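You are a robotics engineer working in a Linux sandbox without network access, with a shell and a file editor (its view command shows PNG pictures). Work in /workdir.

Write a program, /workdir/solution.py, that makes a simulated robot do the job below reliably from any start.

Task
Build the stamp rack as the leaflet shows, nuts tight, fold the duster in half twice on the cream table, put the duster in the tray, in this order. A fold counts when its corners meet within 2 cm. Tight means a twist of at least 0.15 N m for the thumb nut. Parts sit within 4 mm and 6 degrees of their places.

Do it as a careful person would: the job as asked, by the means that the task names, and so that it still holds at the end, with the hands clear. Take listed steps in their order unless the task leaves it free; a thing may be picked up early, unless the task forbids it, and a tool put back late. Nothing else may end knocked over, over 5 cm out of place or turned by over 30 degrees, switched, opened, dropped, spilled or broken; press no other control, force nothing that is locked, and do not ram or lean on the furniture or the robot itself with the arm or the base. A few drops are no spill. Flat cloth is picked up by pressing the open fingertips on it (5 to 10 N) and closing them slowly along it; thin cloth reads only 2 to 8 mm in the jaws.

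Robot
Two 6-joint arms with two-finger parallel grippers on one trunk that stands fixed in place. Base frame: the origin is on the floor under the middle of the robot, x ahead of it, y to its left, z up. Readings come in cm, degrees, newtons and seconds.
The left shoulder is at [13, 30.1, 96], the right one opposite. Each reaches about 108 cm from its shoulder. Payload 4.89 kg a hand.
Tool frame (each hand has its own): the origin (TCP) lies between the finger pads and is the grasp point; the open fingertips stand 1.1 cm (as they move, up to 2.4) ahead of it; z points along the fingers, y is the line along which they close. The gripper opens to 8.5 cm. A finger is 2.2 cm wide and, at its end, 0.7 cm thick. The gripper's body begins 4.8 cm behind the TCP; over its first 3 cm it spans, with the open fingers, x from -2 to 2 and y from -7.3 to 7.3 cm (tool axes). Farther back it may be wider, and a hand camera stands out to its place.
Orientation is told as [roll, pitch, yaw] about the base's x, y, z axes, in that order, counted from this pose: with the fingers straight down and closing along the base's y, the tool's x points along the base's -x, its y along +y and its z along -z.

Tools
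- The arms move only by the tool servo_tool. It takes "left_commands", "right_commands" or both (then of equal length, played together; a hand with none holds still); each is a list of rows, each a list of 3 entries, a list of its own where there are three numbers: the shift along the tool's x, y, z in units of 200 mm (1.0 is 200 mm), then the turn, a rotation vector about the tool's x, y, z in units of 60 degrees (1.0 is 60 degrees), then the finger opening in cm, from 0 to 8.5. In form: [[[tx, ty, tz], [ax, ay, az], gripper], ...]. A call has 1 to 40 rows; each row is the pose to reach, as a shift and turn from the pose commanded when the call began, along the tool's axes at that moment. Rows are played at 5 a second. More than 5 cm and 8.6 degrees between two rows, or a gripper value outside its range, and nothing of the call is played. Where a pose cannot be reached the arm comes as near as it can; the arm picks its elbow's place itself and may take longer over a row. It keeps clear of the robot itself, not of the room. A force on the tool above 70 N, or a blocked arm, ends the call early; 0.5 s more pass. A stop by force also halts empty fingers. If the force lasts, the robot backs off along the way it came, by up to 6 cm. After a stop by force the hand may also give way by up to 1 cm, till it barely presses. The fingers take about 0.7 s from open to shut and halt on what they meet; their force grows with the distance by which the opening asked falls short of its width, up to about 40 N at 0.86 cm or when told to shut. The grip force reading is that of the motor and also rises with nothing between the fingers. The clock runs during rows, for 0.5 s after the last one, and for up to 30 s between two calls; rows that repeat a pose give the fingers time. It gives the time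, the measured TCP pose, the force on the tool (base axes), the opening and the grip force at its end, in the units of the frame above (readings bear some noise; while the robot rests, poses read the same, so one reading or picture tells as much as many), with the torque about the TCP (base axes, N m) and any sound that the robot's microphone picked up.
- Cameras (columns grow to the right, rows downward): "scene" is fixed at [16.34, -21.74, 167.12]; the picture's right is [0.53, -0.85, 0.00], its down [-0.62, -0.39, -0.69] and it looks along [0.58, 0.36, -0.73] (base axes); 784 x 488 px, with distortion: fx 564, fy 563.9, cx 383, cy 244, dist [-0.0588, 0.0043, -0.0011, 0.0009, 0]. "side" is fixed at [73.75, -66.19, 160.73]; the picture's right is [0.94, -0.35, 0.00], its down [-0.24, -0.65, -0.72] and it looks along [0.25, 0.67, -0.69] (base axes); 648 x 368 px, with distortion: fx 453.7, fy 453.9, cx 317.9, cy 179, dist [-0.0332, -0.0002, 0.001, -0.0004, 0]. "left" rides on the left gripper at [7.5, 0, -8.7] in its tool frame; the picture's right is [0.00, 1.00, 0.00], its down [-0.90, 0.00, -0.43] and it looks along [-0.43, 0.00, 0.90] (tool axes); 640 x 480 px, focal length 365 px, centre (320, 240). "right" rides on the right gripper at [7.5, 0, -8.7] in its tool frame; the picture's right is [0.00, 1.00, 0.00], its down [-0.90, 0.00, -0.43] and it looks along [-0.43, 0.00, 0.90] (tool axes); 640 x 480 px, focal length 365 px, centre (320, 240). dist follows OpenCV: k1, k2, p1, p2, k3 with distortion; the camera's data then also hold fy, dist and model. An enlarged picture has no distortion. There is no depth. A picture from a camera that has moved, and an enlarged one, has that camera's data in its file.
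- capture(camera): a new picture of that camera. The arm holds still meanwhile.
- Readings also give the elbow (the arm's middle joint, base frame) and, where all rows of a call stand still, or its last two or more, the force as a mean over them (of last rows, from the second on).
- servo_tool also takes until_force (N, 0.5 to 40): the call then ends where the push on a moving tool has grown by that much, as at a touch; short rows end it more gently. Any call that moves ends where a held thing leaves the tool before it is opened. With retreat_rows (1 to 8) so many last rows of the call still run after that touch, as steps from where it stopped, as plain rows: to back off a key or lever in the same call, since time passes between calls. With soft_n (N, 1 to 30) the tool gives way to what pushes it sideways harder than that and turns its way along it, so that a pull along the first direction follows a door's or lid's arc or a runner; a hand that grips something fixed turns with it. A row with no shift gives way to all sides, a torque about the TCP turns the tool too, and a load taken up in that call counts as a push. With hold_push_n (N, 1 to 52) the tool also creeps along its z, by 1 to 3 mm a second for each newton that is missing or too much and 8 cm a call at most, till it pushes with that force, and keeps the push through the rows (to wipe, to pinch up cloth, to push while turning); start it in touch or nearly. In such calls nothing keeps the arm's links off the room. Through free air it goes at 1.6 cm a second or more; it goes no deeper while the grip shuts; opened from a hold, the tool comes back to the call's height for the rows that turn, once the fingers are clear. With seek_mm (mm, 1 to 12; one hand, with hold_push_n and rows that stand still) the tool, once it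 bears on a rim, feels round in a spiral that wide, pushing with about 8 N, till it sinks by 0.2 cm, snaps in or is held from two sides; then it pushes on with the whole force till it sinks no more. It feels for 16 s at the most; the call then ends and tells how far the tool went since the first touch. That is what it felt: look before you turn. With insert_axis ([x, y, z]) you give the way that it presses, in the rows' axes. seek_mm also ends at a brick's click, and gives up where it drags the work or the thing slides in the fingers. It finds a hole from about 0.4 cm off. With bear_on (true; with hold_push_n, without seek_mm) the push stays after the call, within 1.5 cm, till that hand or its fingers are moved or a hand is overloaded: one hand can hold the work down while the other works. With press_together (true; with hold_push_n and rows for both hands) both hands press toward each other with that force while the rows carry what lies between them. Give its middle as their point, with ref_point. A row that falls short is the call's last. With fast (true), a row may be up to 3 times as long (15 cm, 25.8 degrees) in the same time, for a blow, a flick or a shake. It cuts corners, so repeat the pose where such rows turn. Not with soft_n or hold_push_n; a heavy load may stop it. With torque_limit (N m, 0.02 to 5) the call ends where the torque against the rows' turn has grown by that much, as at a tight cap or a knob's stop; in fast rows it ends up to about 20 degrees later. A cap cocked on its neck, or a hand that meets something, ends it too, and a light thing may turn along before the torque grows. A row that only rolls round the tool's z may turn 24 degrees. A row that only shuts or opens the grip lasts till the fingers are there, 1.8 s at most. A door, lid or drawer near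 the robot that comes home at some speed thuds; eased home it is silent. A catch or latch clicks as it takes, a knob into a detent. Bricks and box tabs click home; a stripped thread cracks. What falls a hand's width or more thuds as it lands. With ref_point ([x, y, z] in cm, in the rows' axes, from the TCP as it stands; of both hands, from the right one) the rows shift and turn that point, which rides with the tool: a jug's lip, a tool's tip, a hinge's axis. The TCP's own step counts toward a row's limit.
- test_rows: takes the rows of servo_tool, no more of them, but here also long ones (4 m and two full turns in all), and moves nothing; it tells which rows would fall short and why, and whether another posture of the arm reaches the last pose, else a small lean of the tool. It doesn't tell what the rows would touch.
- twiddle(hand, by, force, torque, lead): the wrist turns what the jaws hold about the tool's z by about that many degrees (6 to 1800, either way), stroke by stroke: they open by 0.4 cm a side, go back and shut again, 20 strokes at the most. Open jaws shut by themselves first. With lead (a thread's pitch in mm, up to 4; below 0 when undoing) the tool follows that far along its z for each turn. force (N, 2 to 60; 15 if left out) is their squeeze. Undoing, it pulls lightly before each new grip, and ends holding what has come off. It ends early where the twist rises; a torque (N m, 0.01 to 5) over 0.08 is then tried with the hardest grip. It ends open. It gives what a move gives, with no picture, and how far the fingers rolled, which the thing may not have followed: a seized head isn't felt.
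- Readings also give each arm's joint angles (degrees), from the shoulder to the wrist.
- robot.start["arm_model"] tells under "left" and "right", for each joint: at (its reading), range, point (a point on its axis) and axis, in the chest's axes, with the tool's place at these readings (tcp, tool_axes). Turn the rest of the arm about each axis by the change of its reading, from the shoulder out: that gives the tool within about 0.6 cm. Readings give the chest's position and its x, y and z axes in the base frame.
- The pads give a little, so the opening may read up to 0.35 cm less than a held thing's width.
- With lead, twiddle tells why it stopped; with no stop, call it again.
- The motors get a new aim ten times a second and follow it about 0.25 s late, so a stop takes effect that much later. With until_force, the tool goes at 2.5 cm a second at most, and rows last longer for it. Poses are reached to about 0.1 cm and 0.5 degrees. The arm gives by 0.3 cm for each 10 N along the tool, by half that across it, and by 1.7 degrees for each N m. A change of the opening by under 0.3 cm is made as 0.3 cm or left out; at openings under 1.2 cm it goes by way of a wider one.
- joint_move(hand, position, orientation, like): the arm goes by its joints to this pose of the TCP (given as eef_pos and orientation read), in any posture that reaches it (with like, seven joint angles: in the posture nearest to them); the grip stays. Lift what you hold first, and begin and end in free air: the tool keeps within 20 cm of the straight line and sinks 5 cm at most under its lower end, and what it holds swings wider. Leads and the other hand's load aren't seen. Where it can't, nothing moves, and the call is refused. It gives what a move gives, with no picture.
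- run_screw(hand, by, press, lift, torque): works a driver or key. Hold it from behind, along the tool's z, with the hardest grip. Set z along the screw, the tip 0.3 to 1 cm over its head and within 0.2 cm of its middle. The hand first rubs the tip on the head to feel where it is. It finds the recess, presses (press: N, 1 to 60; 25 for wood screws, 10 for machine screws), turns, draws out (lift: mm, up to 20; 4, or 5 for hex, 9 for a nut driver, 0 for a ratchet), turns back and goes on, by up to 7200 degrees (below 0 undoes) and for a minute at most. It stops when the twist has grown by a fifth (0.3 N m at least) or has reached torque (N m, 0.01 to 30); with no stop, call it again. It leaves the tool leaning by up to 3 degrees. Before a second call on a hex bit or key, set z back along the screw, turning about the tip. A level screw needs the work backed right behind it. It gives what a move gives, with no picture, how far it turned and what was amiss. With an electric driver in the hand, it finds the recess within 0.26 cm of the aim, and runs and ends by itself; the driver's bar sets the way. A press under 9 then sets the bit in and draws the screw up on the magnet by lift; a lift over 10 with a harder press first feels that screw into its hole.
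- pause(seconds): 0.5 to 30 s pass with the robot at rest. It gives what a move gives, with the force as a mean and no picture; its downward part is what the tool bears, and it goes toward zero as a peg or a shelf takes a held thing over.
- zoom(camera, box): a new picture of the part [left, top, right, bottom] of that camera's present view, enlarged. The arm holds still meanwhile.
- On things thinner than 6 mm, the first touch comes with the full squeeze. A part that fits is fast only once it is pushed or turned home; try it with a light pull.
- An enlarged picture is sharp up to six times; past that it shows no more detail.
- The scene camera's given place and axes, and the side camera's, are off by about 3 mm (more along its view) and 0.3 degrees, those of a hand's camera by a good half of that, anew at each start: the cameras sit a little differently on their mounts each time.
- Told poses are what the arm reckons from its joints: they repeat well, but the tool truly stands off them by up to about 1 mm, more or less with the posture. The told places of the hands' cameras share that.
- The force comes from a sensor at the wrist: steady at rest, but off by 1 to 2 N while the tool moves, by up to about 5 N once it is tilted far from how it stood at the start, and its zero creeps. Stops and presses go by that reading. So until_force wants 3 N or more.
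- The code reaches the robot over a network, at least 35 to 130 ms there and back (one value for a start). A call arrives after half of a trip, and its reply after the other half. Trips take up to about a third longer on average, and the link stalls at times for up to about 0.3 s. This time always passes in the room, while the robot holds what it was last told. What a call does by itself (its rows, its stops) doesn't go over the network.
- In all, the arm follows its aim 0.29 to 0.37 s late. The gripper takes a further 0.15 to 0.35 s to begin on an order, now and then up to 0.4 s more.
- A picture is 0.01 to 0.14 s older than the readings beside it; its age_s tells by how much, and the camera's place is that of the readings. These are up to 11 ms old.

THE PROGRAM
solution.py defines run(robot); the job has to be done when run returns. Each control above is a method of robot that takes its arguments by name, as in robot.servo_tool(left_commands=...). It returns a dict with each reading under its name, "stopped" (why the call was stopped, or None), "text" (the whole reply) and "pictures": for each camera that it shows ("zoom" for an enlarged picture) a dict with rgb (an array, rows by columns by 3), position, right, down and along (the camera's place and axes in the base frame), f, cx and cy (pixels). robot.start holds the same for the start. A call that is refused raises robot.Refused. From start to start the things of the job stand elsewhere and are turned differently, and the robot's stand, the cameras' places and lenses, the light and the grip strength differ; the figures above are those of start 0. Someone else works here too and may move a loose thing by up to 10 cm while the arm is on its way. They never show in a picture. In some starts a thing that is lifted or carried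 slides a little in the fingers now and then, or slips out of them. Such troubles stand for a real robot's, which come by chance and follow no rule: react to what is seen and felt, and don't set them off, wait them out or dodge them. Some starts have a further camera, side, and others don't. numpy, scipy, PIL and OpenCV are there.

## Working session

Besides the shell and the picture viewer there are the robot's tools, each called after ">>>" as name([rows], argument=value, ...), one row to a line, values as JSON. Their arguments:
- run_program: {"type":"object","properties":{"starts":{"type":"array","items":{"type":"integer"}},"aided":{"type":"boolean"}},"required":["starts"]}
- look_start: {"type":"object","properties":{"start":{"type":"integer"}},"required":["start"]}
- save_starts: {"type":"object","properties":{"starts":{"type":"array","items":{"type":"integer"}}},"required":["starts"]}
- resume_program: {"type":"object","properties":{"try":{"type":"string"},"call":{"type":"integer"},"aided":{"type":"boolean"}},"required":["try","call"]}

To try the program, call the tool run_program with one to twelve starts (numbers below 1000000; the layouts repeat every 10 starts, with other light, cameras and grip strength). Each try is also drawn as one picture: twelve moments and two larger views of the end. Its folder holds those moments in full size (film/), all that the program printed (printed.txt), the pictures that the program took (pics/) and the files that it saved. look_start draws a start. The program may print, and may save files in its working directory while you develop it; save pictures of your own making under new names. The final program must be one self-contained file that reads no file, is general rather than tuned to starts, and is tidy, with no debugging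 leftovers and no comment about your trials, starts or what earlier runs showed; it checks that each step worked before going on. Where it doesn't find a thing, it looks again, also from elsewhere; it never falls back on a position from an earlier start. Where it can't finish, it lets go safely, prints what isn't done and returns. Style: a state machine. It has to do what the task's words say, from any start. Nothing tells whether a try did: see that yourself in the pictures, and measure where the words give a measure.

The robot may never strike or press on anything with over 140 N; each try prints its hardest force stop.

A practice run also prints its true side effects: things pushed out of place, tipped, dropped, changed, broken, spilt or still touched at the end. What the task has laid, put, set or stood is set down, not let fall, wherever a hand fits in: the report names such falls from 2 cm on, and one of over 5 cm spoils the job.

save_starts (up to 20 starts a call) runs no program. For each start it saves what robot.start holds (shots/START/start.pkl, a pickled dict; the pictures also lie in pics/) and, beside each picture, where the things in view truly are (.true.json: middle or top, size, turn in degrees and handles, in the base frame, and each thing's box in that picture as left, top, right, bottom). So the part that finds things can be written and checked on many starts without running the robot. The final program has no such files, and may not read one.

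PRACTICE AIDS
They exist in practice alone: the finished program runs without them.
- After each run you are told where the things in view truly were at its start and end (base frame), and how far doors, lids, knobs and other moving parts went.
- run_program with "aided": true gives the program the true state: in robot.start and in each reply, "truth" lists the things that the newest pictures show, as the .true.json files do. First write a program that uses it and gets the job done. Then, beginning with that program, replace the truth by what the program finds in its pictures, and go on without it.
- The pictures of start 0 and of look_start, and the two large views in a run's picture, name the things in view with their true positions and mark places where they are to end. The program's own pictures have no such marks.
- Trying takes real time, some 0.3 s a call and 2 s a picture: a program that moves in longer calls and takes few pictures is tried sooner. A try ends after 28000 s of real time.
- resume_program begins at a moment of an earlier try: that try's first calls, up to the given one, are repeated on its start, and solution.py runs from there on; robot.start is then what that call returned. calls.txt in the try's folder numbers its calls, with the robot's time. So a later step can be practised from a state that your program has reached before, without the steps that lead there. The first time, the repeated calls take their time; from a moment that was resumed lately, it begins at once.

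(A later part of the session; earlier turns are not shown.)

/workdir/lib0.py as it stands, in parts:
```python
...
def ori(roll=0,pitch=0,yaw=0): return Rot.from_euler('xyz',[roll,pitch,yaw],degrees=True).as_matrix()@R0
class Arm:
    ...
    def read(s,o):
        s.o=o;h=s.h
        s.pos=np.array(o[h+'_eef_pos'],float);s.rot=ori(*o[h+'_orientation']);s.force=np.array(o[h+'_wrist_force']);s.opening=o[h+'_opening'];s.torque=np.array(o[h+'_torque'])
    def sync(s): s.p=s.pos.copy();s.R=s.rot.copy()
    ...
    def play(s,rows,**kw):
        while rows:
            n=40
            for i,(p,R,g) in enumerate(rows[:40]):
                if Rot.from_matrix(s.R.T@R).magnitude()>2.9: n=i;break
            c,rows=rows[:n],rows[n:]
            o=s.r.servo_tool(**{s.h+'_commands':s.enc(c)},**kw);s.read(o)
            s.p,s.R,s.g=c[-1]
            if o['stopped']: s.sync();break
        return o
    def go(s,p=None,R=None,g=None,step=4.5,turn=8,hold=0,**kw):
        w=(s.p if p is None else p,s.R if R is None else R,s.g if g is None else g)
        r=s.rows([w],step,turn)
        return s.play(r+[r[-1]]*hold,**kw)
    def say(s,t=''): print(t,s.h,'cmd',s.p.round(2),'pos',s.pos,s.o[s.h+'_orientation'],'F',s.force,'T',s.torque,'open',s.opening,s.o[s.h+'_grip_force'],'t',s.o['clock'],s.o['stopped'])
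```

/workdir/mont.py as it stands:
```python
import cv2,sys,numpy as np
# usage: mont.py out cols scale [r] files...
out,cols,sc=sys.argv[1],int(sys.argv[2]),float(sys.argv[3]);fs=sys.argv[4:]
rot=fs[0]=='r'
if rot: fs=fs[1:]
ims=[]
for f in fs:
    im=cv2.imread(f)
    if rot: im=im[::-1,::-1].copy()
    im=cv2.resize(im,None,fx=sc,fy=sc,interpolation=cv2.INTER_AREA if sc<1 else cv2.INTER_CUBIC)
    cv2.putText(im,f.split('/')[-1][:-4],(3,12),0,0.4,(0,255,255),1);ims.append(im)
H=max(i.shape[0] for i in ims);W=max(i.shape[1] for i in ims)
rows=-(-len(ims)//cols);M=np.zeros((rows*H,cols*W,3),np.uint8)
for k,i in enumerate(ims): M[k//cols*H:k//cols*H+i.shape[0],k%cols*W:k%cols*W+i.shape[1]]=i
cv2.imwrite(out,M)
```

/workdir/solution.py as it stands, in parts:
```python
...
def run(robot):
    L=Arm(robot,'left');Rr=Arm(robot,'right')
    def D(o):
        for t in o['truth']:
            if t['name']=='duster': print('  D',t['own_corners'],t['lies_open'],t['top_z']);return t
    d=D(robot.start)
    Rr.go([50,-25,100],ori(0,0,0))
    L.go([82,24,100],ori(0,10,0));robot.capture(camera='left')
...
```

>>> run_program(starts=[0], aided=true)

```text
start 0: the program ran to its end; ended at 41 s after 17 calls; force stops 0; side effects: none; picture: runs/004_start0/film.png
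truly, at the start (base frame, cm): stamp rack base middle [90.7, 48.0, 75.1], turned -90.0 degrees; small ink pad middle [90.5, 68.0, 74.8], turned -90.0 degrees; rack post middle [81.5, 69.0, 80.0], turned -90.0 degrees; rack post middle [81.5, 51.0, 80.0], turned -90.0 degrees; slotted bar middle [67.5, 60.0, 76.9], turned -90.0 degrees; round stamp middle [80.5, 60.0, 78.5], turned -90.0 degrees; round stamp middle [73.7, 43.9, 76.9], turned -76.0 degrees; round stamp middle [80.5, 64.6, 78.5], turned -90.0 degrees; thumb nut middle [83.6, 73.4, 74.7], turned -115.0 degrees; thumb nut middle [62.2, 51.2, 74.7], turned -169.0 degrees; stamp knob middle [87.6, 62.7, 75.1], turned -34.0 degrees; stamp knob middle [74.0, 60.0, 76.7], turned 90.0 degrees; stamp knob middle [76.1, 52.8, 76.7], turned -120.0 degrees; duster middle [82.4, 24.0, 75.9], its own corners [[76.5, 17.2, 74.1], [73.1, 26.1, 75.0], [86.7, 27.1, 74.1], [90.4, 15.4, 74.1]], 32% lying open; cream table top [98.5, 29.0, 74.0], turned -90.0 degrees; duster tray top [82.2, -10.0, 74.4], turned -65.0 degrees
truly, at the end (base frame, cm): stamp rack base middle [90.7, 48.0, 75.1], turned -90.0 degrees; small ink pad middle [90.5, 68.0, 74.8], turned -90.0 degrees; rack post middle [81.5, 69.0, 80.0], turned -90.0 degrees; rack post middle [81.5, 51.0, 80.0], turned -90.0 degrees; slotted bar middle [67.5, 60.0, 76.9], turned -90.0 degrees; round stamp middle [80.5, 60.0, 78.5], turned -90.0 degrees; round stamp middle [73.7, 43.9, 76.9], turned -76.0 degrees; round stamp middle [80.5, 64.6, 78.5], turned -90.0 degrees; thumb nut middle [83.6, 73.4, 74.7], turned -115.0 degrees; thumb nut middle [62.2, 51.2, 74.7], turned -169.0 degrees; stamp knob middle [87.6, 62.7, 75.1], turned -34.0 degrees; stamp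 knob middle [74.0, 60.0, 76.7], turned 90.0 degrees; stamp knob middle [76.1, 52.8, 76.7], turned -120.0 degrees; duster middle [82.5, 23.9, 75.8], its own corners [[76.5, 17.2, 74.1], [73.1, 26.1, 75.0], [86.7, 27.1, 74.1], [90.4, 14.8, 74.1]], 32% lying open; cream table top [98.5, 29.0, 74.0], turned -90.0 degrees; duster tray top [82.2, -10.0, 74.4], turned -65.0 degrees
  D [[76.5, 17.2, 74.1], [73.1, 26.1, 75.0], [86.7, 27.1, 74.1], [90.4, 15.4, 74.1]] 0.32 80.0
 left cmd [88.7  17.23 82.  ] pos [88.66 17.21 81.95] [-0.2, 0.0, -47.0] F [-0.4 -0.5 -0.5] T [ 0.05 -0.07 -0.01] open 3.04 0.0 t 6.9 None
 left cmd [88.7  17.19 76.49] pos [88.7  17.19 76.49] [-0.1, -0.1, -47.0] F [-0.5 -0.5  2. ] T [ 0.07 -0.07  0.  ] open 3.04 0.1 t 10.1 stopped in row 13 (left hand): the force on the tool changed by as much as was asked; the commanded pose now lies on the row's line, as far along as the tool got
 left cmd [88.73 17.17 76.51] pos [88.73 17.17 76.51] [-0.1, -0.3, -47.0] F [-1.  -0.6  7.2] T [ 0.17  0.05 -0.01] open 0.0 32.4 t 19.4 None
ning: 8.53
right_grip_force: 0.0
right_joint angles: [4.7, -1.7, 0.0, 113.2, 111.4, 90.0, 4.6]
right_elbow: [4.69, -41.39, 138.5]
left joints allow a turn about the tool's z of: [130.0, -210.0]
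chest position: [-0.02, -0.0, 96.0]
chest axes: [[1.0, 0.0, 0.0002], [0.0, 1.0, 0.0], [-0.0002, 0.0, 1.0]]
 left cmd [ 80.  22. 120.] pos [ 80.08  21.86 119.72] [0.1, 0.0, -47.0] F [-0.1 -0.9  0. ] T [ 0.14  0.   -0.01] open 0.0 32.3 t 24.7 None
  D [[76.5, 17.2, 74.1], [73.1, 26.1, 75.0], [86.7, 27.1, 74.1], [90.4, 14.8, 74.1]] 0.32 80.0
  D [[76.5, 17.2, 74.1], [73.1, 26.1, 75.0], [86.7, 27.1, 74.1], [90.4, 14.8, 74.1]] 0.32 80.0
 right cmd [55. -5. 95.] pos [54.91 -4.94 95.02] [-0.3, -65.1, 45.3] F [0.  3.1 1.9] T [-0.32  0.26 -0.22] open 8.53 0.1 t 27.6 None
  D [[76.5, 17.2, 74.1], [73.1, 26.1, 75.0], [86.7, 27.1, 74.1], [90.4, 14.8, 74.1]] 0.32 80.0
  D [[76.5, 17.2, 74.1], [73.1, 26.1, 75.0], [86.7, 27.1, 74.1], [90.4, 14.8, 74.1]] 0.32 80.0
 left cmd [ 88.  30. 116.] pos [ 82.01  23.91 118.55] [0.1, 0.1, -47.0] F [-1.  -0.9  0.7] T [ 0.14 -0.16 -0.02] open 0.0 32.5 t 28.8 None
 left cmd [66.   8.  77.5] pos [59.96  2.05 80.06] [0.1, 0.2, -47.0] F [-0.1 -0.3 -0.2] T [ 0.06 -0.01  0.01] open 0.0 32.7 t 36.1 None
  D [[76.5, 17.2, 74.1], [73.1, 26.1, 75.0], [86.7, 27.1, 74.1], [90.4, 14.8, 74.1]] 0.32 80.0
```

```bash
cd /workdir; d=$(ls -d runs/* | tail -1); python3 mont.py tmp/a.png 3 0.7 $(ls $d/pics/*.png | grep -v /000_)
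```

```text
(no output)
```

View /workdir/tmp/a.png

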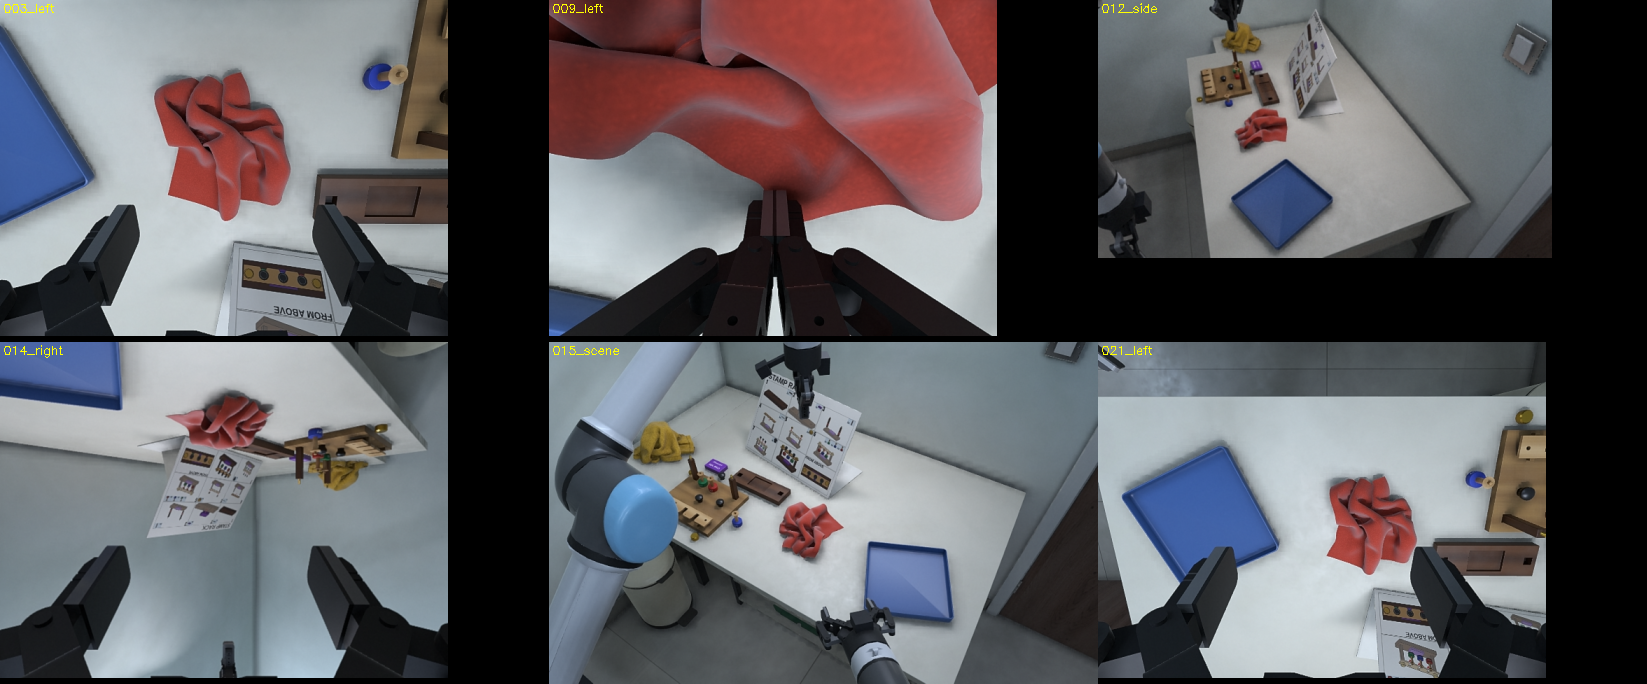

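```bash
cd /workdir; python3 - <<'E'
s=open('lib0.py').read()
s=s.replace("if o['stopped']: s.sync();break","""if o['stopped']: s.sync();break
            if np.linalg.norm(s.pos-s.p)>1.5 and not kw: print('SHORT',o['text'][:300]);s.sync();break""")
s+='''
def D(o):
    for t in o['truth']:
        if t['name']=='duster': print('  D',t['own_corners'],t['lies_open'],t['top_z'],{k:v for k,v in t.items() if k not in('name','own_corners','lies_open','top_z','corners','centre')});return t
'''
open('lib0.py','w').write(s)
E
cat lib0.py > solution.py; cat >> solution.py <<'E'
def run(robot):
    L=Arm(robot,'left');Rr=Arm(robot,'right')
    d=D(robot.start)
    Rr.go([50,-25,100],ori(0,0,0))
    for dist,g0,F,dy in((3.2,5,8,0),(3.2,5,8,90),(4,6.5,9,90),(5,8,9,0)):
        c=np.array(d['own_corners'][3]);m=np.array(d['centre']);u=(m-c);u[2]=0;u/=np.linalg.norm(u)
        p=c+u*dist
        yaw=np.degrees(np.arctan2(-u[1],-u[0]))+dy
        L.go([p[0],p[1],88],ori(0,0,yaw),g=g0)
        L.go([p[0],p[1],79],ori(0,0,yaw),g=g0)
        L.go([p[0],p[1],74.5],step=0.5,until_force=5);L.say()
        robot.capture(camera='left')
        rows=[(L.p,L.R,g0)]*4+[(L.p,L.R,g) for g in np.linspace(g0,0,12)]+[(L.p,L.R,0)]*3
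        o=L.play(rows,hold_push_n=F);L.sync();L.say()
        robot.capture(camera='left')
        o=L.go(L.p+[0,0,6],step=1.5);L.say();d=D(o)
        if L.opening>0.08: break
    o=L.go([78,20,116],ori(0,0,yaw),step=2);L.say();D(o)
    D(robot.capture(camera='side'))
    Rr.go([55,-5,95],ori(0,-65,45));Rr.say()
    D(robot.capture(camera='right'))
    D(robot.capture(camera='scene'))
    L.go([84,28,112],step=2);L.say()
    L.go([64,8,77.5],step=1.5);L.say()
    L.go(g=4,hold=3)
    L.go([78,20,112],ori(0,10,0),g=8.5);D(robot.capture(camera='left'))
E
```

```text
(no output)
```

>>> run_program(starts=[0], aided=true)

```text
start 0: the program ran to its end; ended at 40 s after 18 calls; force stops 0; side effects: none; picture: runs/005_start0/film.png
truly, at the start (base frame, cm): stamp rack base middle [90.7, 48.0, 75.1], turned -90.0 degrees; small ink pad middle [90.5, 68.0, 74.8], turned -90.0 degrees; rack post middle [81.5, 69.0, 80.0], turned -90.0 degrees; rack post middle [81.5, 51.0, 80.0], turned -90.0 degrees; slotted bar middle [67.5, 60.0, 76.9], turned -90.0 degrees; round stamp middle [80.5, 60.0, 78.5], turned -90.0 degrees; round stamp middle [73.7, 43.9, 76.9], turned -76.0 degrees; round stamp middle [80.5, 64.6, 78.5], turned -90.0 degrees; thumb nut middle [83.6, 73.4, 74.7], turned -115.0 degrees; thumb nut middle [62.2, 51.2, 74.7], turned -169.0 degrees; stamp knob middle [87.6, 62.7, 75.1], turned -34.0 degrees; stamp knob middle [74.0, 60.0, 76.7], turned 90.0 degrees; stamp knob middle [76.1, 52.8, 76.7], turned -120.0 degrees; duster middle [82.4, 24.0, 75.9], its own corners [[76.5, 17.2, 74.1], [73.1, 26.1, 75.0], [86.7, 27.1, 74.1], [90.4, 15.4, 74.1]], 32% lying open; cream table top [98.5, 29.0, 74.0], turned -90.0 degrees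; duster tray top [82.2, -10.0, 74.4], turned -65.0 degrees
truly, at the end (base frame, cm): stamp rack base middle [90.7, 48.0, 75.1], turned -90.0 degrees; small ink pad middle [90.5, 68.0, 74.8], turned -90.0 degrees; rack post middle [81.5, 69.0, 80.0], turned -90.0 degrees; rack post middle [81.5, 51.0, 80.0], turned -90.0 degrees; slotted bar middle [67.5, 60.0, 76.9], turned -90.0 degrees; round stamp middle [80.5, 60.0, 78.5], turned -90.0 degrees; round stamp middle [73.7, 43.9, 76.9], turned -76.0 degrees; round stamp middle [80.5, 64.6, 78.5], turned -90.0 degrees; thumb nut middle [83.6, 73.4, 74.7], turned -115.0 degrees; thumb nut middle [62.2, 51.2, 74.7], turned -169.0 degrees; stamp knob middle [87.6, 62.7, 75.1], turned -34.0 degrees; stamp knob middle [74.0, 60.0, 76.7], turned 90.0 degrees; stamp knob middle [76.1, 52.8, 76.7], turned -120.0 degrees; duster middle [74.9, 21.5, 75.0], its own corners [[69.9, 21.5, 74.1], [83.6, 33.1, 74.6], [81.1, 20.0, 74.1], [62.4, 5.1, 74.6]], 64% lying open; cream table top [98.5, 29.0, 74.0], turned -90.0 degrees; duster tray top [82.2, -10.0, 74.4], turned -65.0 degrees
  D [[76.5, 17.2, 74.1], [73.1, 26.1, 75.0], [86.7, 27.1, 74.1], [90.4, 15.4, 74.1]] 0.32 80.0 {}
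 left cmd [88.26 17.68 76.21] pos [88.26 17.68 76.21] [0.1, -0.1, -46.8] F [-0.6 -0.8  2.3] T [ 0.14 -0.08 -0.01] open 5.04 0.2 t 8.2 stopped in row 8 (left hand): the force on the tool changed by as much as was asked; the commanded pose now lies on the row's line, as far along as the tool got
 left cmd [88.27 17.69 76.51] pos [88.27 17.69 76.51] [0.0, -0.2, -47.4] F [0.  1.4 7.6] T [0.05 0.02 0.  ] open 0.28 5.4 t 18.1 None
 left cmd [88.27 17.69 82.51] pos [88.22 17.69 82.01] [-0.2, -0.1, -47.3] F [ 0.  -0.7 -0.1] T [ 0.1   0.   -0.02] open 0.28 4.6 t 19.6 None
  D [[76.5, 17.3, 74.1], [73.0, 26.0, 74.9], [86.8, 27.1, 74.1], [88.9, 17.1, 82.4]] 0.32 82.4 {}
 left cmd [ 78.  20. 116.] pos [ 78.04  19.92 115.51] [0.0, 0.3, -46.8] F [-0.1 -0.2 -1. ] T [0.03 0.   0.  ] open 0.28 4.2 t 23.9 None
  D [[76.6, 18.6, 95.1], [78.2, 25.4, 76.9], [76.7, 16.0, 81.5], [78.7, 19.3, 115.9]] 0.16 115.9 {}
  D [[76.5, 18.5, 95.1], [77.5, 25.1, 76.9], [76.3, 15.7, 81.6], [78.7, 19.3, 115.9]] 0.16 115.9 {}
 right cmd [55. -5. 95.] pos [54.91 -4.99 95.05] [0.1, -64.8, 44.8] F [0.3 2.3 1.9] T [-0.27  0.24 -0.12] open 8.53 0.0 t 26.6 None
  D [[77.0, 19.4, 95.1], [77.6, 25.9, 77.0], [77.6, 16.3, 81.4], [78.7, 19.3, 115.9]] 0.16 115.9 {}
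  D [[77.1, 19.5, 95.1], [77.9, 26.0, 77.0], [77.8, 16.4, 81.4], [78.7, 19.3, 115.9]] 0.16 115.9 {}
 left cmd [ 84.  28. 112.] pos [ 83.97  27.91 111.64] [0.0, 0.2, -46.8] F [-0.5 -0.5 -0.5] T [ 0.1  -0.09 -0.02] open 0.28 4.8 t 28.6 None
 left cmd [64.   8.  77.5] pos [63.98  7.89 77.1 ] [0.0, 0.3, -46.8] F [ 0.  -0.1  0. ] T [ 0.02 -0.01 -0.01] open 0.28 4.6 t 35.3 None
  D [[69.9, 21.5, 74.1], [83.6, 33.1, 74.6], [81.1, 20.0, 74.1], [62.4, 5.1, 74.6]] 0.64 78.0 {}
```

```bash
cd /workdir; d=$(ls -d runs/* | tail -1); python3 mont.py tmp/a.png 3 0.6 $(ls $d/pics/*.png | grep -v /000_)
```

```text
(no output)
```

View /workdir/tmp/a.png

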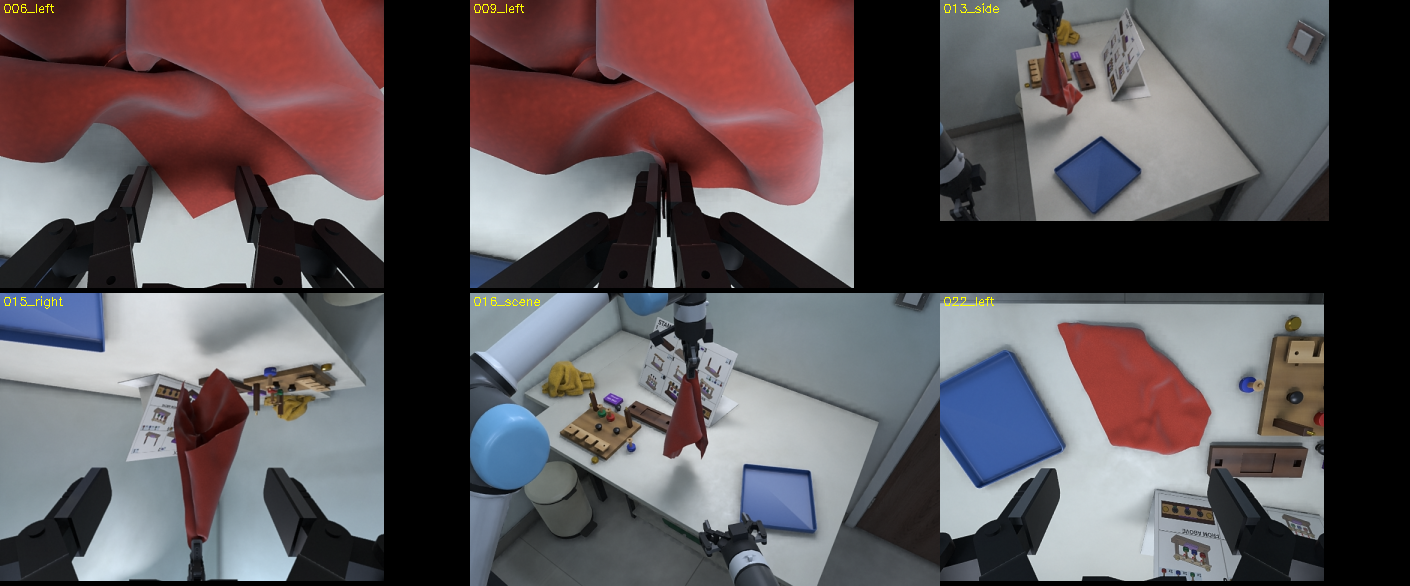

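```bash
cd /workdir
cat lib0.py > solution.py; cat >> solution.py <<'E'
def proj(c,P):
    d=np.array(P)-c['position'];z=d@c['along'];return np.array([c['cx']+c['f']*(d@c['right'])/z,c['cy']+c['f']*(d@c['down'])/z]),z
def run(robot):
    L=Arm(robot,'left');Rr=Arm(robot,'right')
    log={}
    def cap(name,A=L,P=None,size=None):
        o=robot.capture(camera=A.h);c=o['pictures'][A.h];log[name]=dict(c,pos=A.pos,rot=A.rot,lpos=L.pos,lrot=L.rot,op=L.opening)
        if P is not None:
            (u,v),z=proj(c,P);h=max(40,size/z*365/2);w=h*4/3
            u=np.clip(u,w,640-w);v=np.clip(v,h,480-h)
            o=robot.zoom(camera=A.h,box=[int(u-w),int(v-h),int(u+w),int(v+h)]);log[name+'_z']=dict(o['pictures']['zoom'],pos=A.pos,rot=A.rot,lpos=L.pos,lrot=L.rot,op=L.opening)
    def look(name,P,size,dist,R):
        d=R@np.array([-0.2,0,0.98]);cam=np.array(P)-d*dist
        L.go(cam-R@np.array([7.5,0,-8.7]),R,hold=1);cap(name,L,P,size)
    L.go([70,30,90],ori(),hold=1);cap('fing')
    for n,b in(('fl',[80,270,240,390]),('fr',[400,270,560,390])):
        log[n]=dict(robot.zoom(camera='left',box=b)['pictures']['zoom'],pos=L.pos,rot=L.rot)
    L.go([70,40,98])
    look('base',[94.9,41.7,76.2],18,28,ori(0,10,0))
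    look('stamp',[86.8,53.1,75.4],6,30,ori(0,11,0))
    look('nut',[71.2,68.7,75.2],4,25,ori(0,11,0))
    look('bar',[67.5,55,77.2],17,25,ori(0,11,0))
    L.go([45,54,95],ori(0,-30,0))
    look('knob',[60.2,53.9,75.1],4,20,ori(0,-75,0))
    look('bars',[67.5,48,76.5],6,28,ori(0,-70,0))
    look('stamps',[80.5,57.3,78.5],7,34,ori(0,-70,0))
    look('post',[81.5,46,84],4,24,ori(0,-75,0))
    L.go([55,20,100],ori(0,0,0),hold=1)
    Rr.go([50,-22,104],ori(0,-75,60),hold=1);Rr.say()
    for yaw,g in((0,8.5),(90,8.5),(90,4),(90,0)):
        L.go(R=ori(0,0,yaw-15),g=g,hold=3);cap(f'g{yaw}_{g}',Rr,[55,20,107],22)
    pickle.dump(log,open('log.pkl','wb'))
E
```

```text
(no output)
```

>>> run_program(starts=[2], aided=true)

```text
start 2: the program ran to its end; ended at 37 s after 44 calls; force stops 0; side effects: none; picture: runs/006_start2/film.png
truly, at the start (base frame, cm): stamp rack base middle [94.9, 41.7, 75.1], turned -91.0 degrees; small ink pad middle [89.6, 62.5, 74.8], turned -101.0 degrees; rack post middle [81.5, 64.0, 80.0], turned -90.0 degrees; rack post middle [81.5, 46.0, 80.0], turned -90.0 degrees; slotted bar middle [67.5, 55.0, 76.9], turned -90.0 degrees; round stamp middle [80.5, 55.0, 78.5], turned -90.0 degrees; round stamp middle [86.8, 53.1, 75.4], turned -180.0 degrees; round stamp middle [80.5, 59.6, 78.5], turned -90.0 degrees; thumb nut middle [71.2, 68.7, 75.2], turned 179.0 degrees; thumb nut middle [88.4, 72.0, 74.7], turned -73.0 degrees; stamp knob middle [76.8, 43.4, 76.7], turned 3.0 degrees; stamp knob middle [74.0, 55.0, 76.7], turned 90.0 degrees; stamp knob middle [60.2, 53.9, 75.1], turned 81.0 degrees; duster middle [86.0, 9.8, 76.0], its own corners [[78.9, 2.6, 74.1], [79.4, 14.2, 76.5], [92.1, 12.6, 74.1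], [92.6, 1.4, 74.2]], 29% lying open; cream table top [98.5, 24.0, 74.0], turned -90.0 degrees; duster tray top [77.7, -13.8, 74.4], turned -51.0 degrees
truly, at the end (base frame, cm): stamp rack base middle [94.9, 41.7, 75.1], turned -91.0 degrees; small ink pad middle [89.6, 62.5, 74.8], turned -101.0 degrees; rack post middle [81.5, 64.0, 80.0], turned -90.0 degrees; rack post middle [81.5, 46.0, 80.0], turned -90.0 degrees; slotted bar middle [67.5, 55.0, 76.9], turned -90.0 degrees; round stamp middle [80.5, 55.0, 78.5], turned -90.0 degrees; round stamp middle [86.8, 53.1, 75.4], turned -180.0 degrees; round stamp middle [80.5, 59.6, 78.5], turned -90.0 degrees; thumb nut middle [71.2, 68.7, 75.2], turned 179.0 degrees; thumb nut middle [88.4, 72.0, 74.7], turned -73.0 degrees; stamp knob middle [76.8, 43.4, 76.7], turned 3.0 degrees; stamp knob middle [74.0, 55.0, 76.7], turned 90.0 degrees; stamp knob middle [60.2, 53.9, 75.1], turned 81.0 degrees; duster middle [86.0, 9.8, 76.0], its own corners [[78.9, 2.6, 74.1], [79.4, 14.2, 76.5], [92.1, 12.6, 74.1], [92.6, 1.4, 74.2]], 29% lying open; cream table top [98.5, 24.0, 74.0], turned -90.0 degrees; duster tray top [77.7, -13.8, 74.4], turned -51.0 degrees
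SHORT clock: 6.1
left_eef_pos: [91.87, 41.26, 95.19]
left_orientation: [-0.1, 6.9, 0.0]
left_wrist_force: [0.9, 0.7, 0.4]
left_torque: [-0.09, 0.12, 0.01]
left_opening: 8.53
left_grip_force: 0.0
left_joint angles: [-8.2, 69.3, 0.0, 6.9, 69.3, 90.9, -8.2]
left_elbow: [45.39, 47.01, 110.99]
left hand out of
SHORT clock: 7.1
left_eef_pos: [91.72, 43.24, 95.25]
left_orientation: [0.1, 7.3, 0.0]
left_wrist_force: [0.6, 0.9, -0.6]
left_torque: [-0.12, 0.08, 0.01]
left_opening: 8.53
left_grip_force: 0.1
left_joint angles: [-9.5, 70.5, 0.0, 4.2, 67.5, 91.3, -9.4]
left_elbow: [45.58, 47.91, 110.19]
left hand out of
SHORT clock: 15.7
left_eef_pos: [47.08, 53.85, 90.07]
left_orientation: [0.1, -46.1, -0.1]
left_wrist_force: [-0.1, 1.0, 0.6]
left_torque: [-0.07, 0.08, -0.04]
left_opening: 8.53
left_grip_force: 0.1
left_joint angles: [-57.0, -0.1, 0.0, 159.0, 188.4, 52.8, -47.0]
left_elbow: [6.49, 41.6, 138.5]
left hand
SHORT clock: 16.7
left_eef_pos: [47.07, 53.83, 90.08]
left_orientation: [0.0, -46.2, -0.1]
left_wrist_force: [-0.3, 1.0, 0.8]
left_torque: [-0.07, 0.09, -0.06]
left_opening: 8.53
left_grip_force: 0.2
left_joint angles: [-57.1, -0.1, 0.0, 159.0, 188.4, 52.7, -47.1]
left_elbow: [6.59, 41.61, 138.52]
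left ha
 right cmd [ 50. -22. 104.] pos [ 49.95 -21.96 104.02] [-0.2, -75.0, 60.0] F [ 2.2  2.1 -0.3] T [-0.13  0.09  0.05] open 8.53 0.1 t 27.3 None
```

```bash
cd /workdir; d=$(ls -d runs/* | tail -1); cp $d/log.pkl tmp/meas.pkl; python3 -c "
import pickle,cv2,numpy as np
log=pickle.load(open('tmp/meas.pkl','rb'))
ks=['fl','g0_8.5','g0_8.5_z','g90_8.5_z','g90_4_z','g90_0_z']
ims=[log[k]['rgb'][::-1,::-1,::-1] for k in ks]
cv2.imwrite('tmp/a.png',np.vstack([np.hstack(ims[i:i+3]) for i in(0,3)]))
"
```

```text
(no output)
```

View /workdir/tmp/a.png

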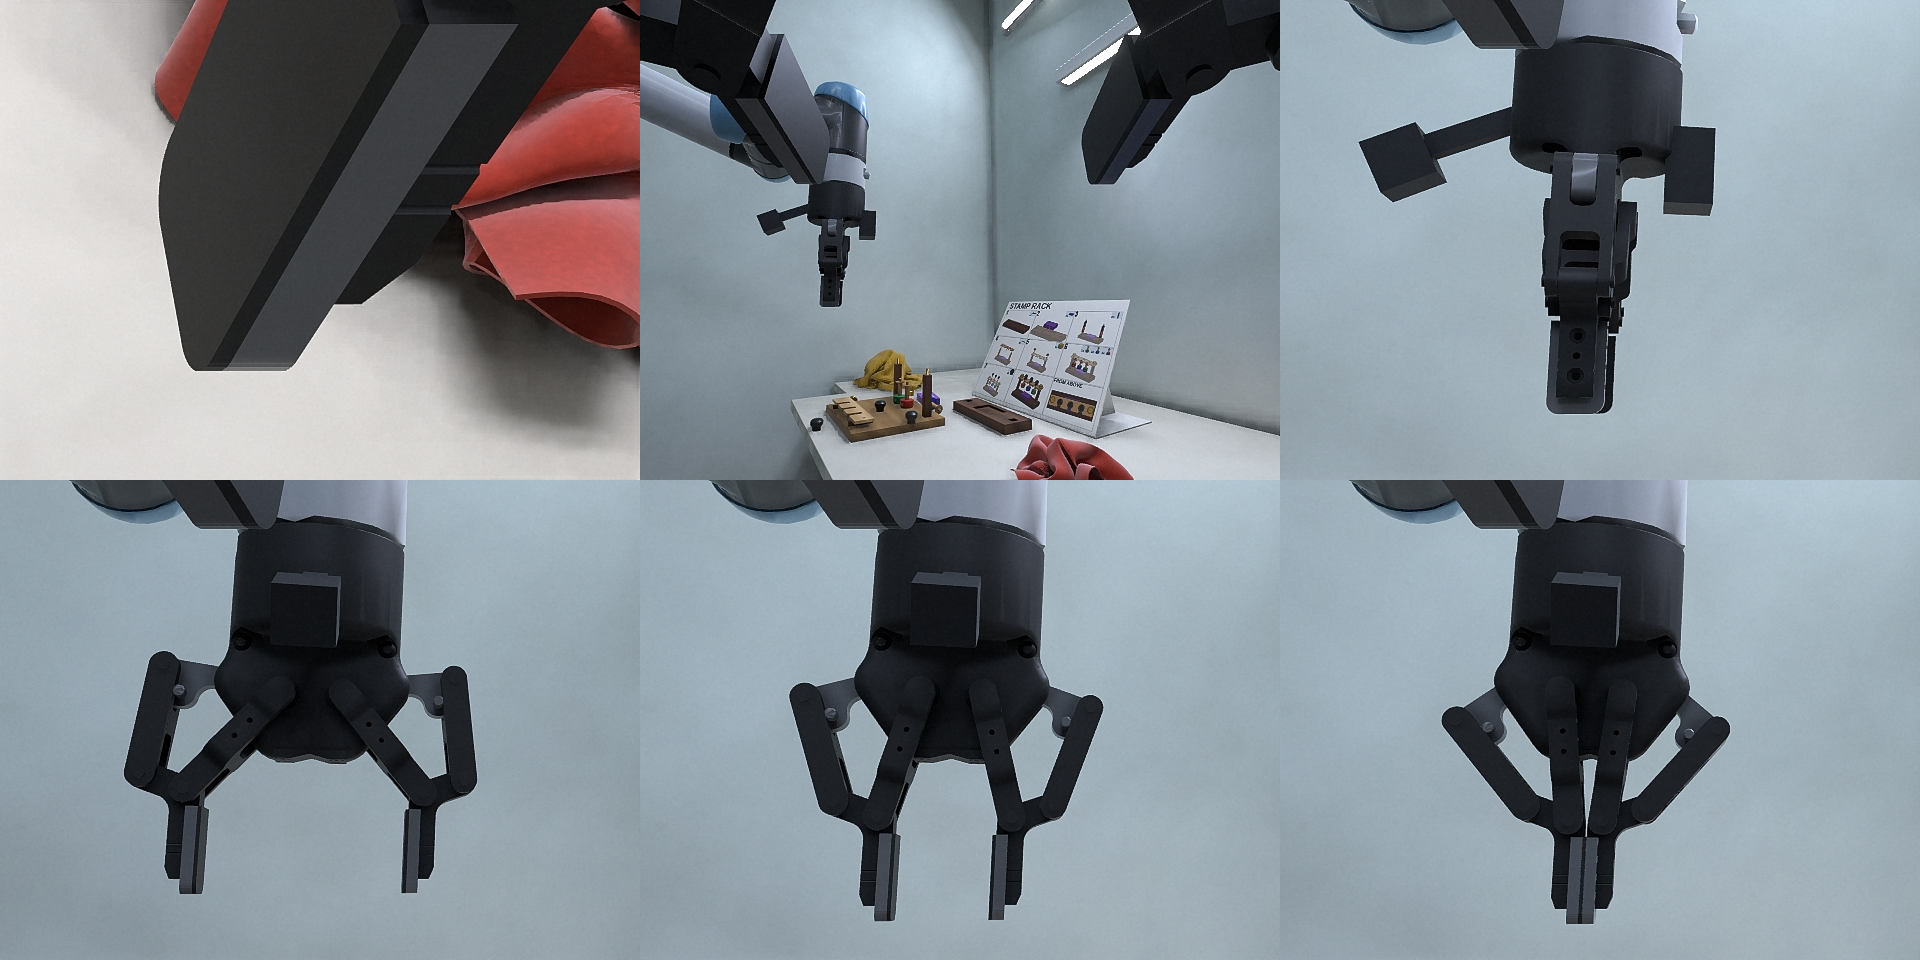

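```bash
cd /workdir; cat > vis.py <<'E'
import numpy as np,cv2
def proj(c,P):
    d=np.asarray(P,float)-c['position'];z=d@c['along'];return np.stack([c['cx']+c['f']*(d@c['right'])/z,c['cy']+c['f']*(d@c['down'])/z],-1)
def rect(c,O,U,V,ur,vr,ppc,step=1,gain=1):
    u=np.arange(ur[0],ur[1],1/ppc);v=np.arange(vr[1],vr[0],-1/ppc)
    P=np.array(O,float)+u[None,:,None]*np.array(U,float)+v[:,None,None]*np.array(V,float)
    q=(proj(c,P)-0.5).astype(np.float32)
    im=cv2.remap(np.ascontiguousarray(c['rgb'][...,::-1]),q[...,0],q[...,1],cv2.INTER_CUBIC)
    im=np.clip(im*float(gain),0,255).astype(np.uint8);o=im.copy()
    for a in np.arange(np.ceil(ur[0]/step)*step,ur[1],step):
        x=int(round((a-ur[0])*ppc));cv2.line(o,(x,0),(x,9999),(0,255,0),1);cv2.putText(im,f'{a:g}',(x+1,10),0,0.33,(0,0,255));cv2.putText(o,f'{a:g}',(x+1,10),0,0.33,(0,0,255))
    for a in np.arange(np.ceil(vr[0]/step)*step,vr[1],step):
        y=int(round((vr[1]-a)*ppc));cv2.line(o,(0,y),(9999,y),(0,255,0),1);cv2.putText(im,f'{a:g}',(1,y-1),0,0.33,(0,0,255));cv2.putText(o,f'{a:g}',(1,y-1),0,0.33,(0,0,255))
    return cv2.addWeighted(im,0.7,o,0.3,0)
def hs(ims):
    H=max(i.shape[0] for i in ims);return np.hstack([np.pad(i,((0,H-i.shape[0]),(0,2),(0,0))) for i in ims])
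def vs(ims):
    W=max(i.shape[1] for i in ims);return np.vstack([np.pad(i,((0,2),(0,W-i.shape[1]),(0,0))) for i in ims])
E
python3 -c "
import pickle
from vis import *
log=pickle.load(open('tmp/meas.pkl','rb'))
a=[]
c=log['g0_8.5_z'];a.append(rect(c,c['lpos'],c['lrot'][:,0],-c['lrot'][:,2],(-6,11.5),(-3,15),22,gain=1.5))
for k in('g90_8.5_z','g90_4_z','g90_0_z'):
    c=log[k];a.append(rect(c,c['lpos'],c['lrot'][:,1],-c['lrot'][:,2],(-8,8),(-3,15),22,gain=1.5))
def side(k,O,ur,vr,ppc,step=.5):
    c=log[k];d=np.array(O)-c['position'];print(k,'elev',np.degrees(np.arctan2(-d[2],np.hypot(*d[:2]))));U=np.array([d[1],-d[0],0]);U/=np.linalg.norm(U);return rect(c,O,U,[0,0,1],ur,vr,ppc,step,1.3)
b=[rect(log['stamp_z'],[86.8,53.1,75.4],[0,-0.988,-0.156],[1,0,0],(-3.5,3.5),(-2,2),70,.5),rect(log['nut_z'],[71.2,68.7,75.2],[0,-1,0],[1,0,0],(-1.5,1.5),(-2,2),70,.5),side('knob_z',[60.2,53.9,74],(-2,2),(-1,3.5),70),side('post_z',[81.5,46,84.4],(-1.5,1.5),(-2,2),70),side('stamps',[74,55,75.6],(-2,2),(-1,3.5),70)]
c=[side('stamps_z',[80.5,55,75.6],(-7,2.5),(-1,6.5),50),rect(log['bar_z'],[67.5,55,77.2],[0,-1,0],[1,0,0],(-10.5,10.5),(-3.5,3.5),48,.5)]
cv2.imwrite('tmp/a.png',vs([hs(a),hs(b),hs(c),rect(log['base_z'],[94.9,41.7,76.2],[-0.0175,-1,0],[1,-0.0175,0],(-11,11),(-4,4),48,.5)]))
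"
```

```text
knob_z elev 34.34422626374826
post_z elev 2.515529323937578
stamps elev 16.30114896383064
stamps_z elev 13.27711101961508
```

View /workdir/tmp/a.png

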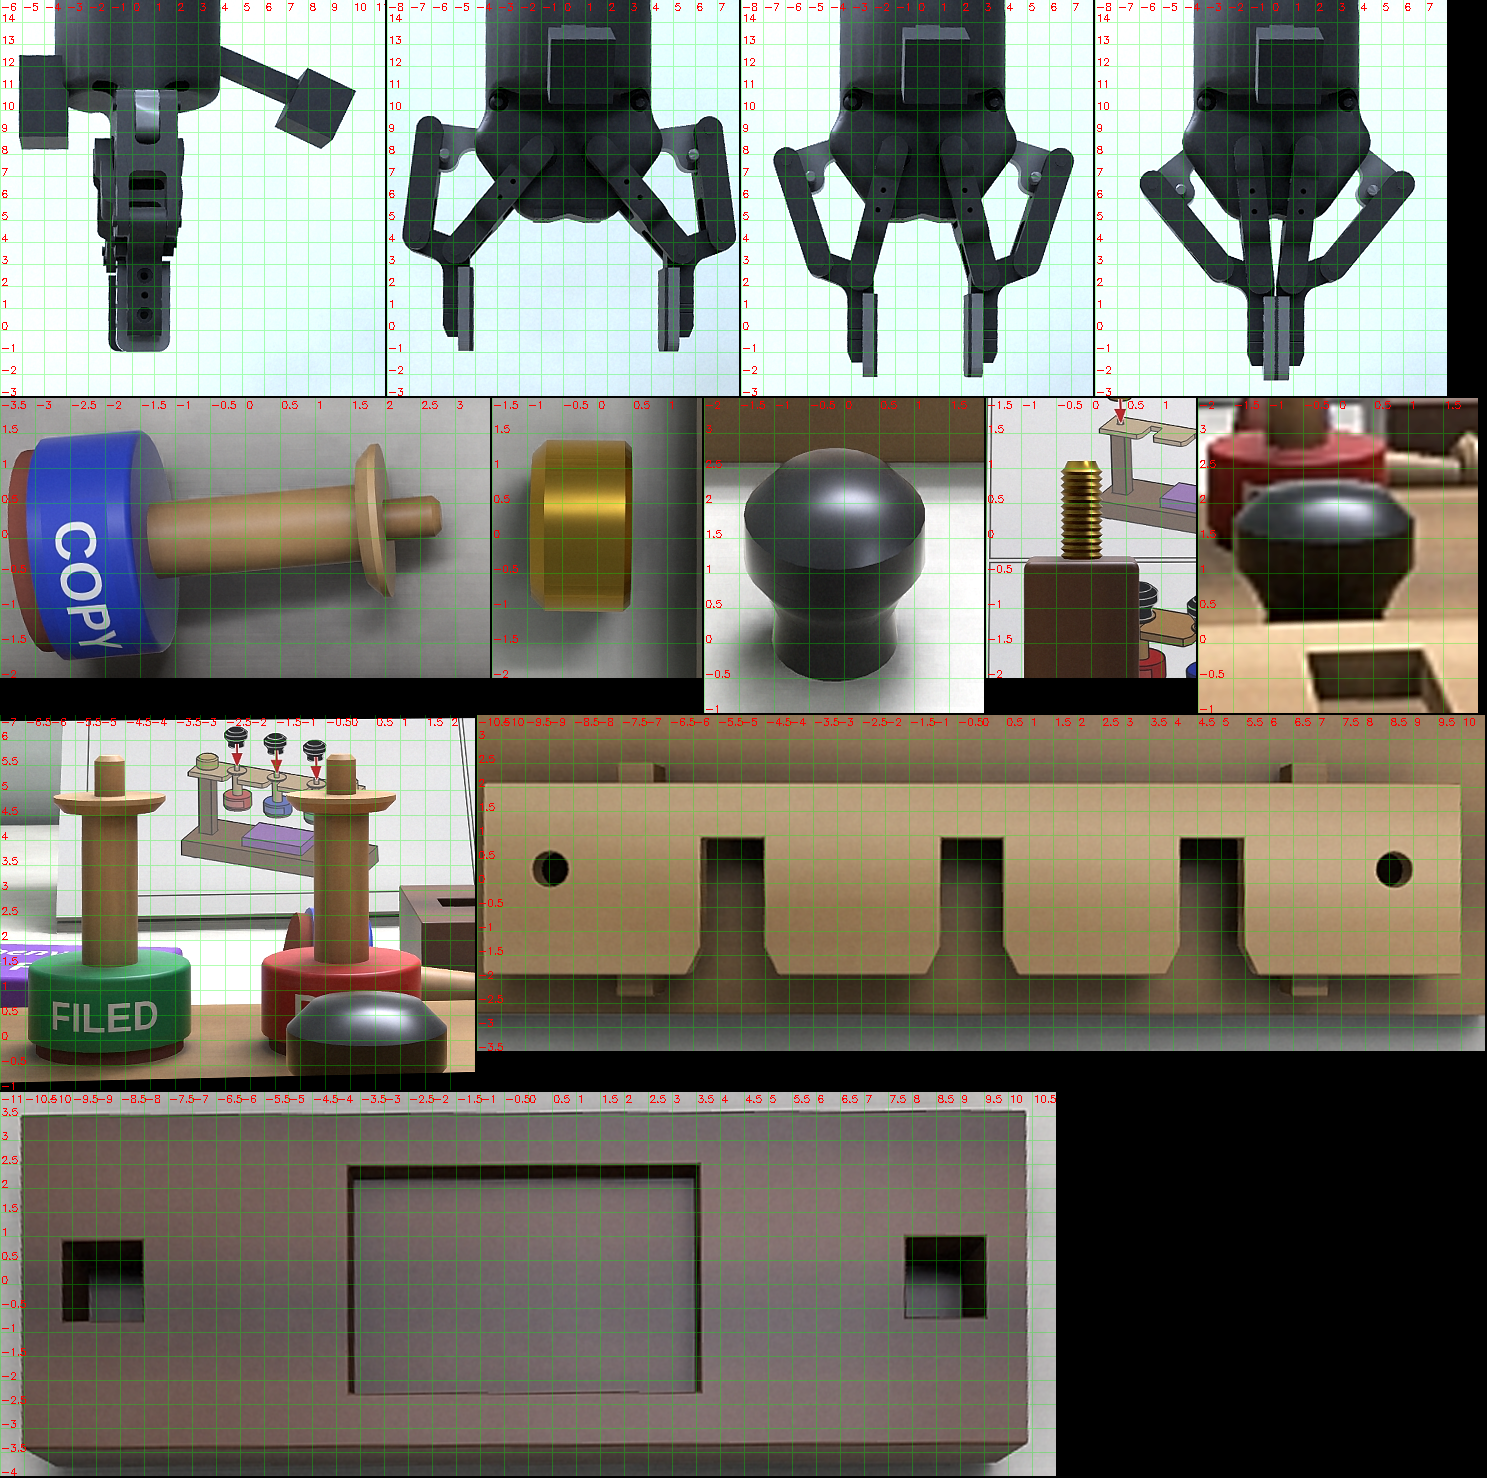

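```bash
cd /workdir
cat lib0.py > solution.py; cat >> solution.py <<'E'
def tip(g): return np.sqrt(5.715**2-(g/2-.6)**2)-3.285
def extra(o):
    print('   >>',' | '.join(l for l in o['text'].split('\n') if not l.startswith(('left_','right_','chest','clock','left joints','stopped in'))))
def run(robot):
    L=Arm(robot,'left')
    def say(t): print(t,L.pos,'F',L.force,'Tz',L.torque[2],'op',L.opening,L.o['left_grip_force'],'t',L.o['clock']);extra(L.o)
    def T(name):
        o=robot.capture(camera='left')
        print('   T',[(t['centre'],t['yaw'],t['tilt']) for t in o['truth'] if t['name']in(name,'stamp rack base') and t['centre'][0]>88])
    def pick(x,y,zt,w,yaw,m=1.2,up=95):
        L.go([L.p[0],L.p[1],max(L.p[2],up-3)]);L.go([x,y,up-3],ori(0,0,yaw),g=w+m)
        L.go([x,y,zt+tip(w)+2],hold=1);L.go([x,y,zt+tip(w)],step=1,hold=1);L.go(g=0);L.go([x,y,up],step=3)
    def put(x,y,z,yaw,F,seek=4):
        L.go([x,y,L.p[2]],ori(0,0,yaw));L.go([x,y,z+1.5]);L.go([x,y,z+0.25],step=1,hold=1);say('over')
        L.play([(L.p,L.R,0)]*3,hold_push_n=F,seek_mm=seek);L.sync();say('seek')
    def rel(g): L.go(g=g);L.go(L.p+[0,0,6],step=2)
    pick(90.5,68,74.8,4.6,90);put(90.7,48,77+tip(4.6),90,10);rel(5.6);T('small ink pad')
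    for y0,y1 in((51,39.2),(69,56.8)):
        pick(81.5,y0,81.4,1.6,0,up=96);put(90.7,y1,83.2+tip(1.6),0,25);rel(3.5);T('rack post')
    pick(67.5,57.6,76.2,4,90,up=96);put(90.5,45.6,85.3+tip(4),90,8);rel(5);T('slotted bar')
    for x0,y0,yw,y1 in((62.2,51.2,0,39.2),(83.6,73.4,-90,56.8)):
        pick(x0,y0,74.35,2.45,yw);put(90.7,y1,85.95+tip(2.45),0,5,3)
        for k in range(3):
            o=robot.twiddle(hand='left',by=1800,force=20,torque=0.25,lead=1.25);L.read(o);L.sync();L.g=L.opening;say('tw')
            print(o['left_orientation'],o['stopped'])
            if 'twist' in o['text'] : break
        rel(4);T('thumb nut')
E
```

```text
(no output)
```

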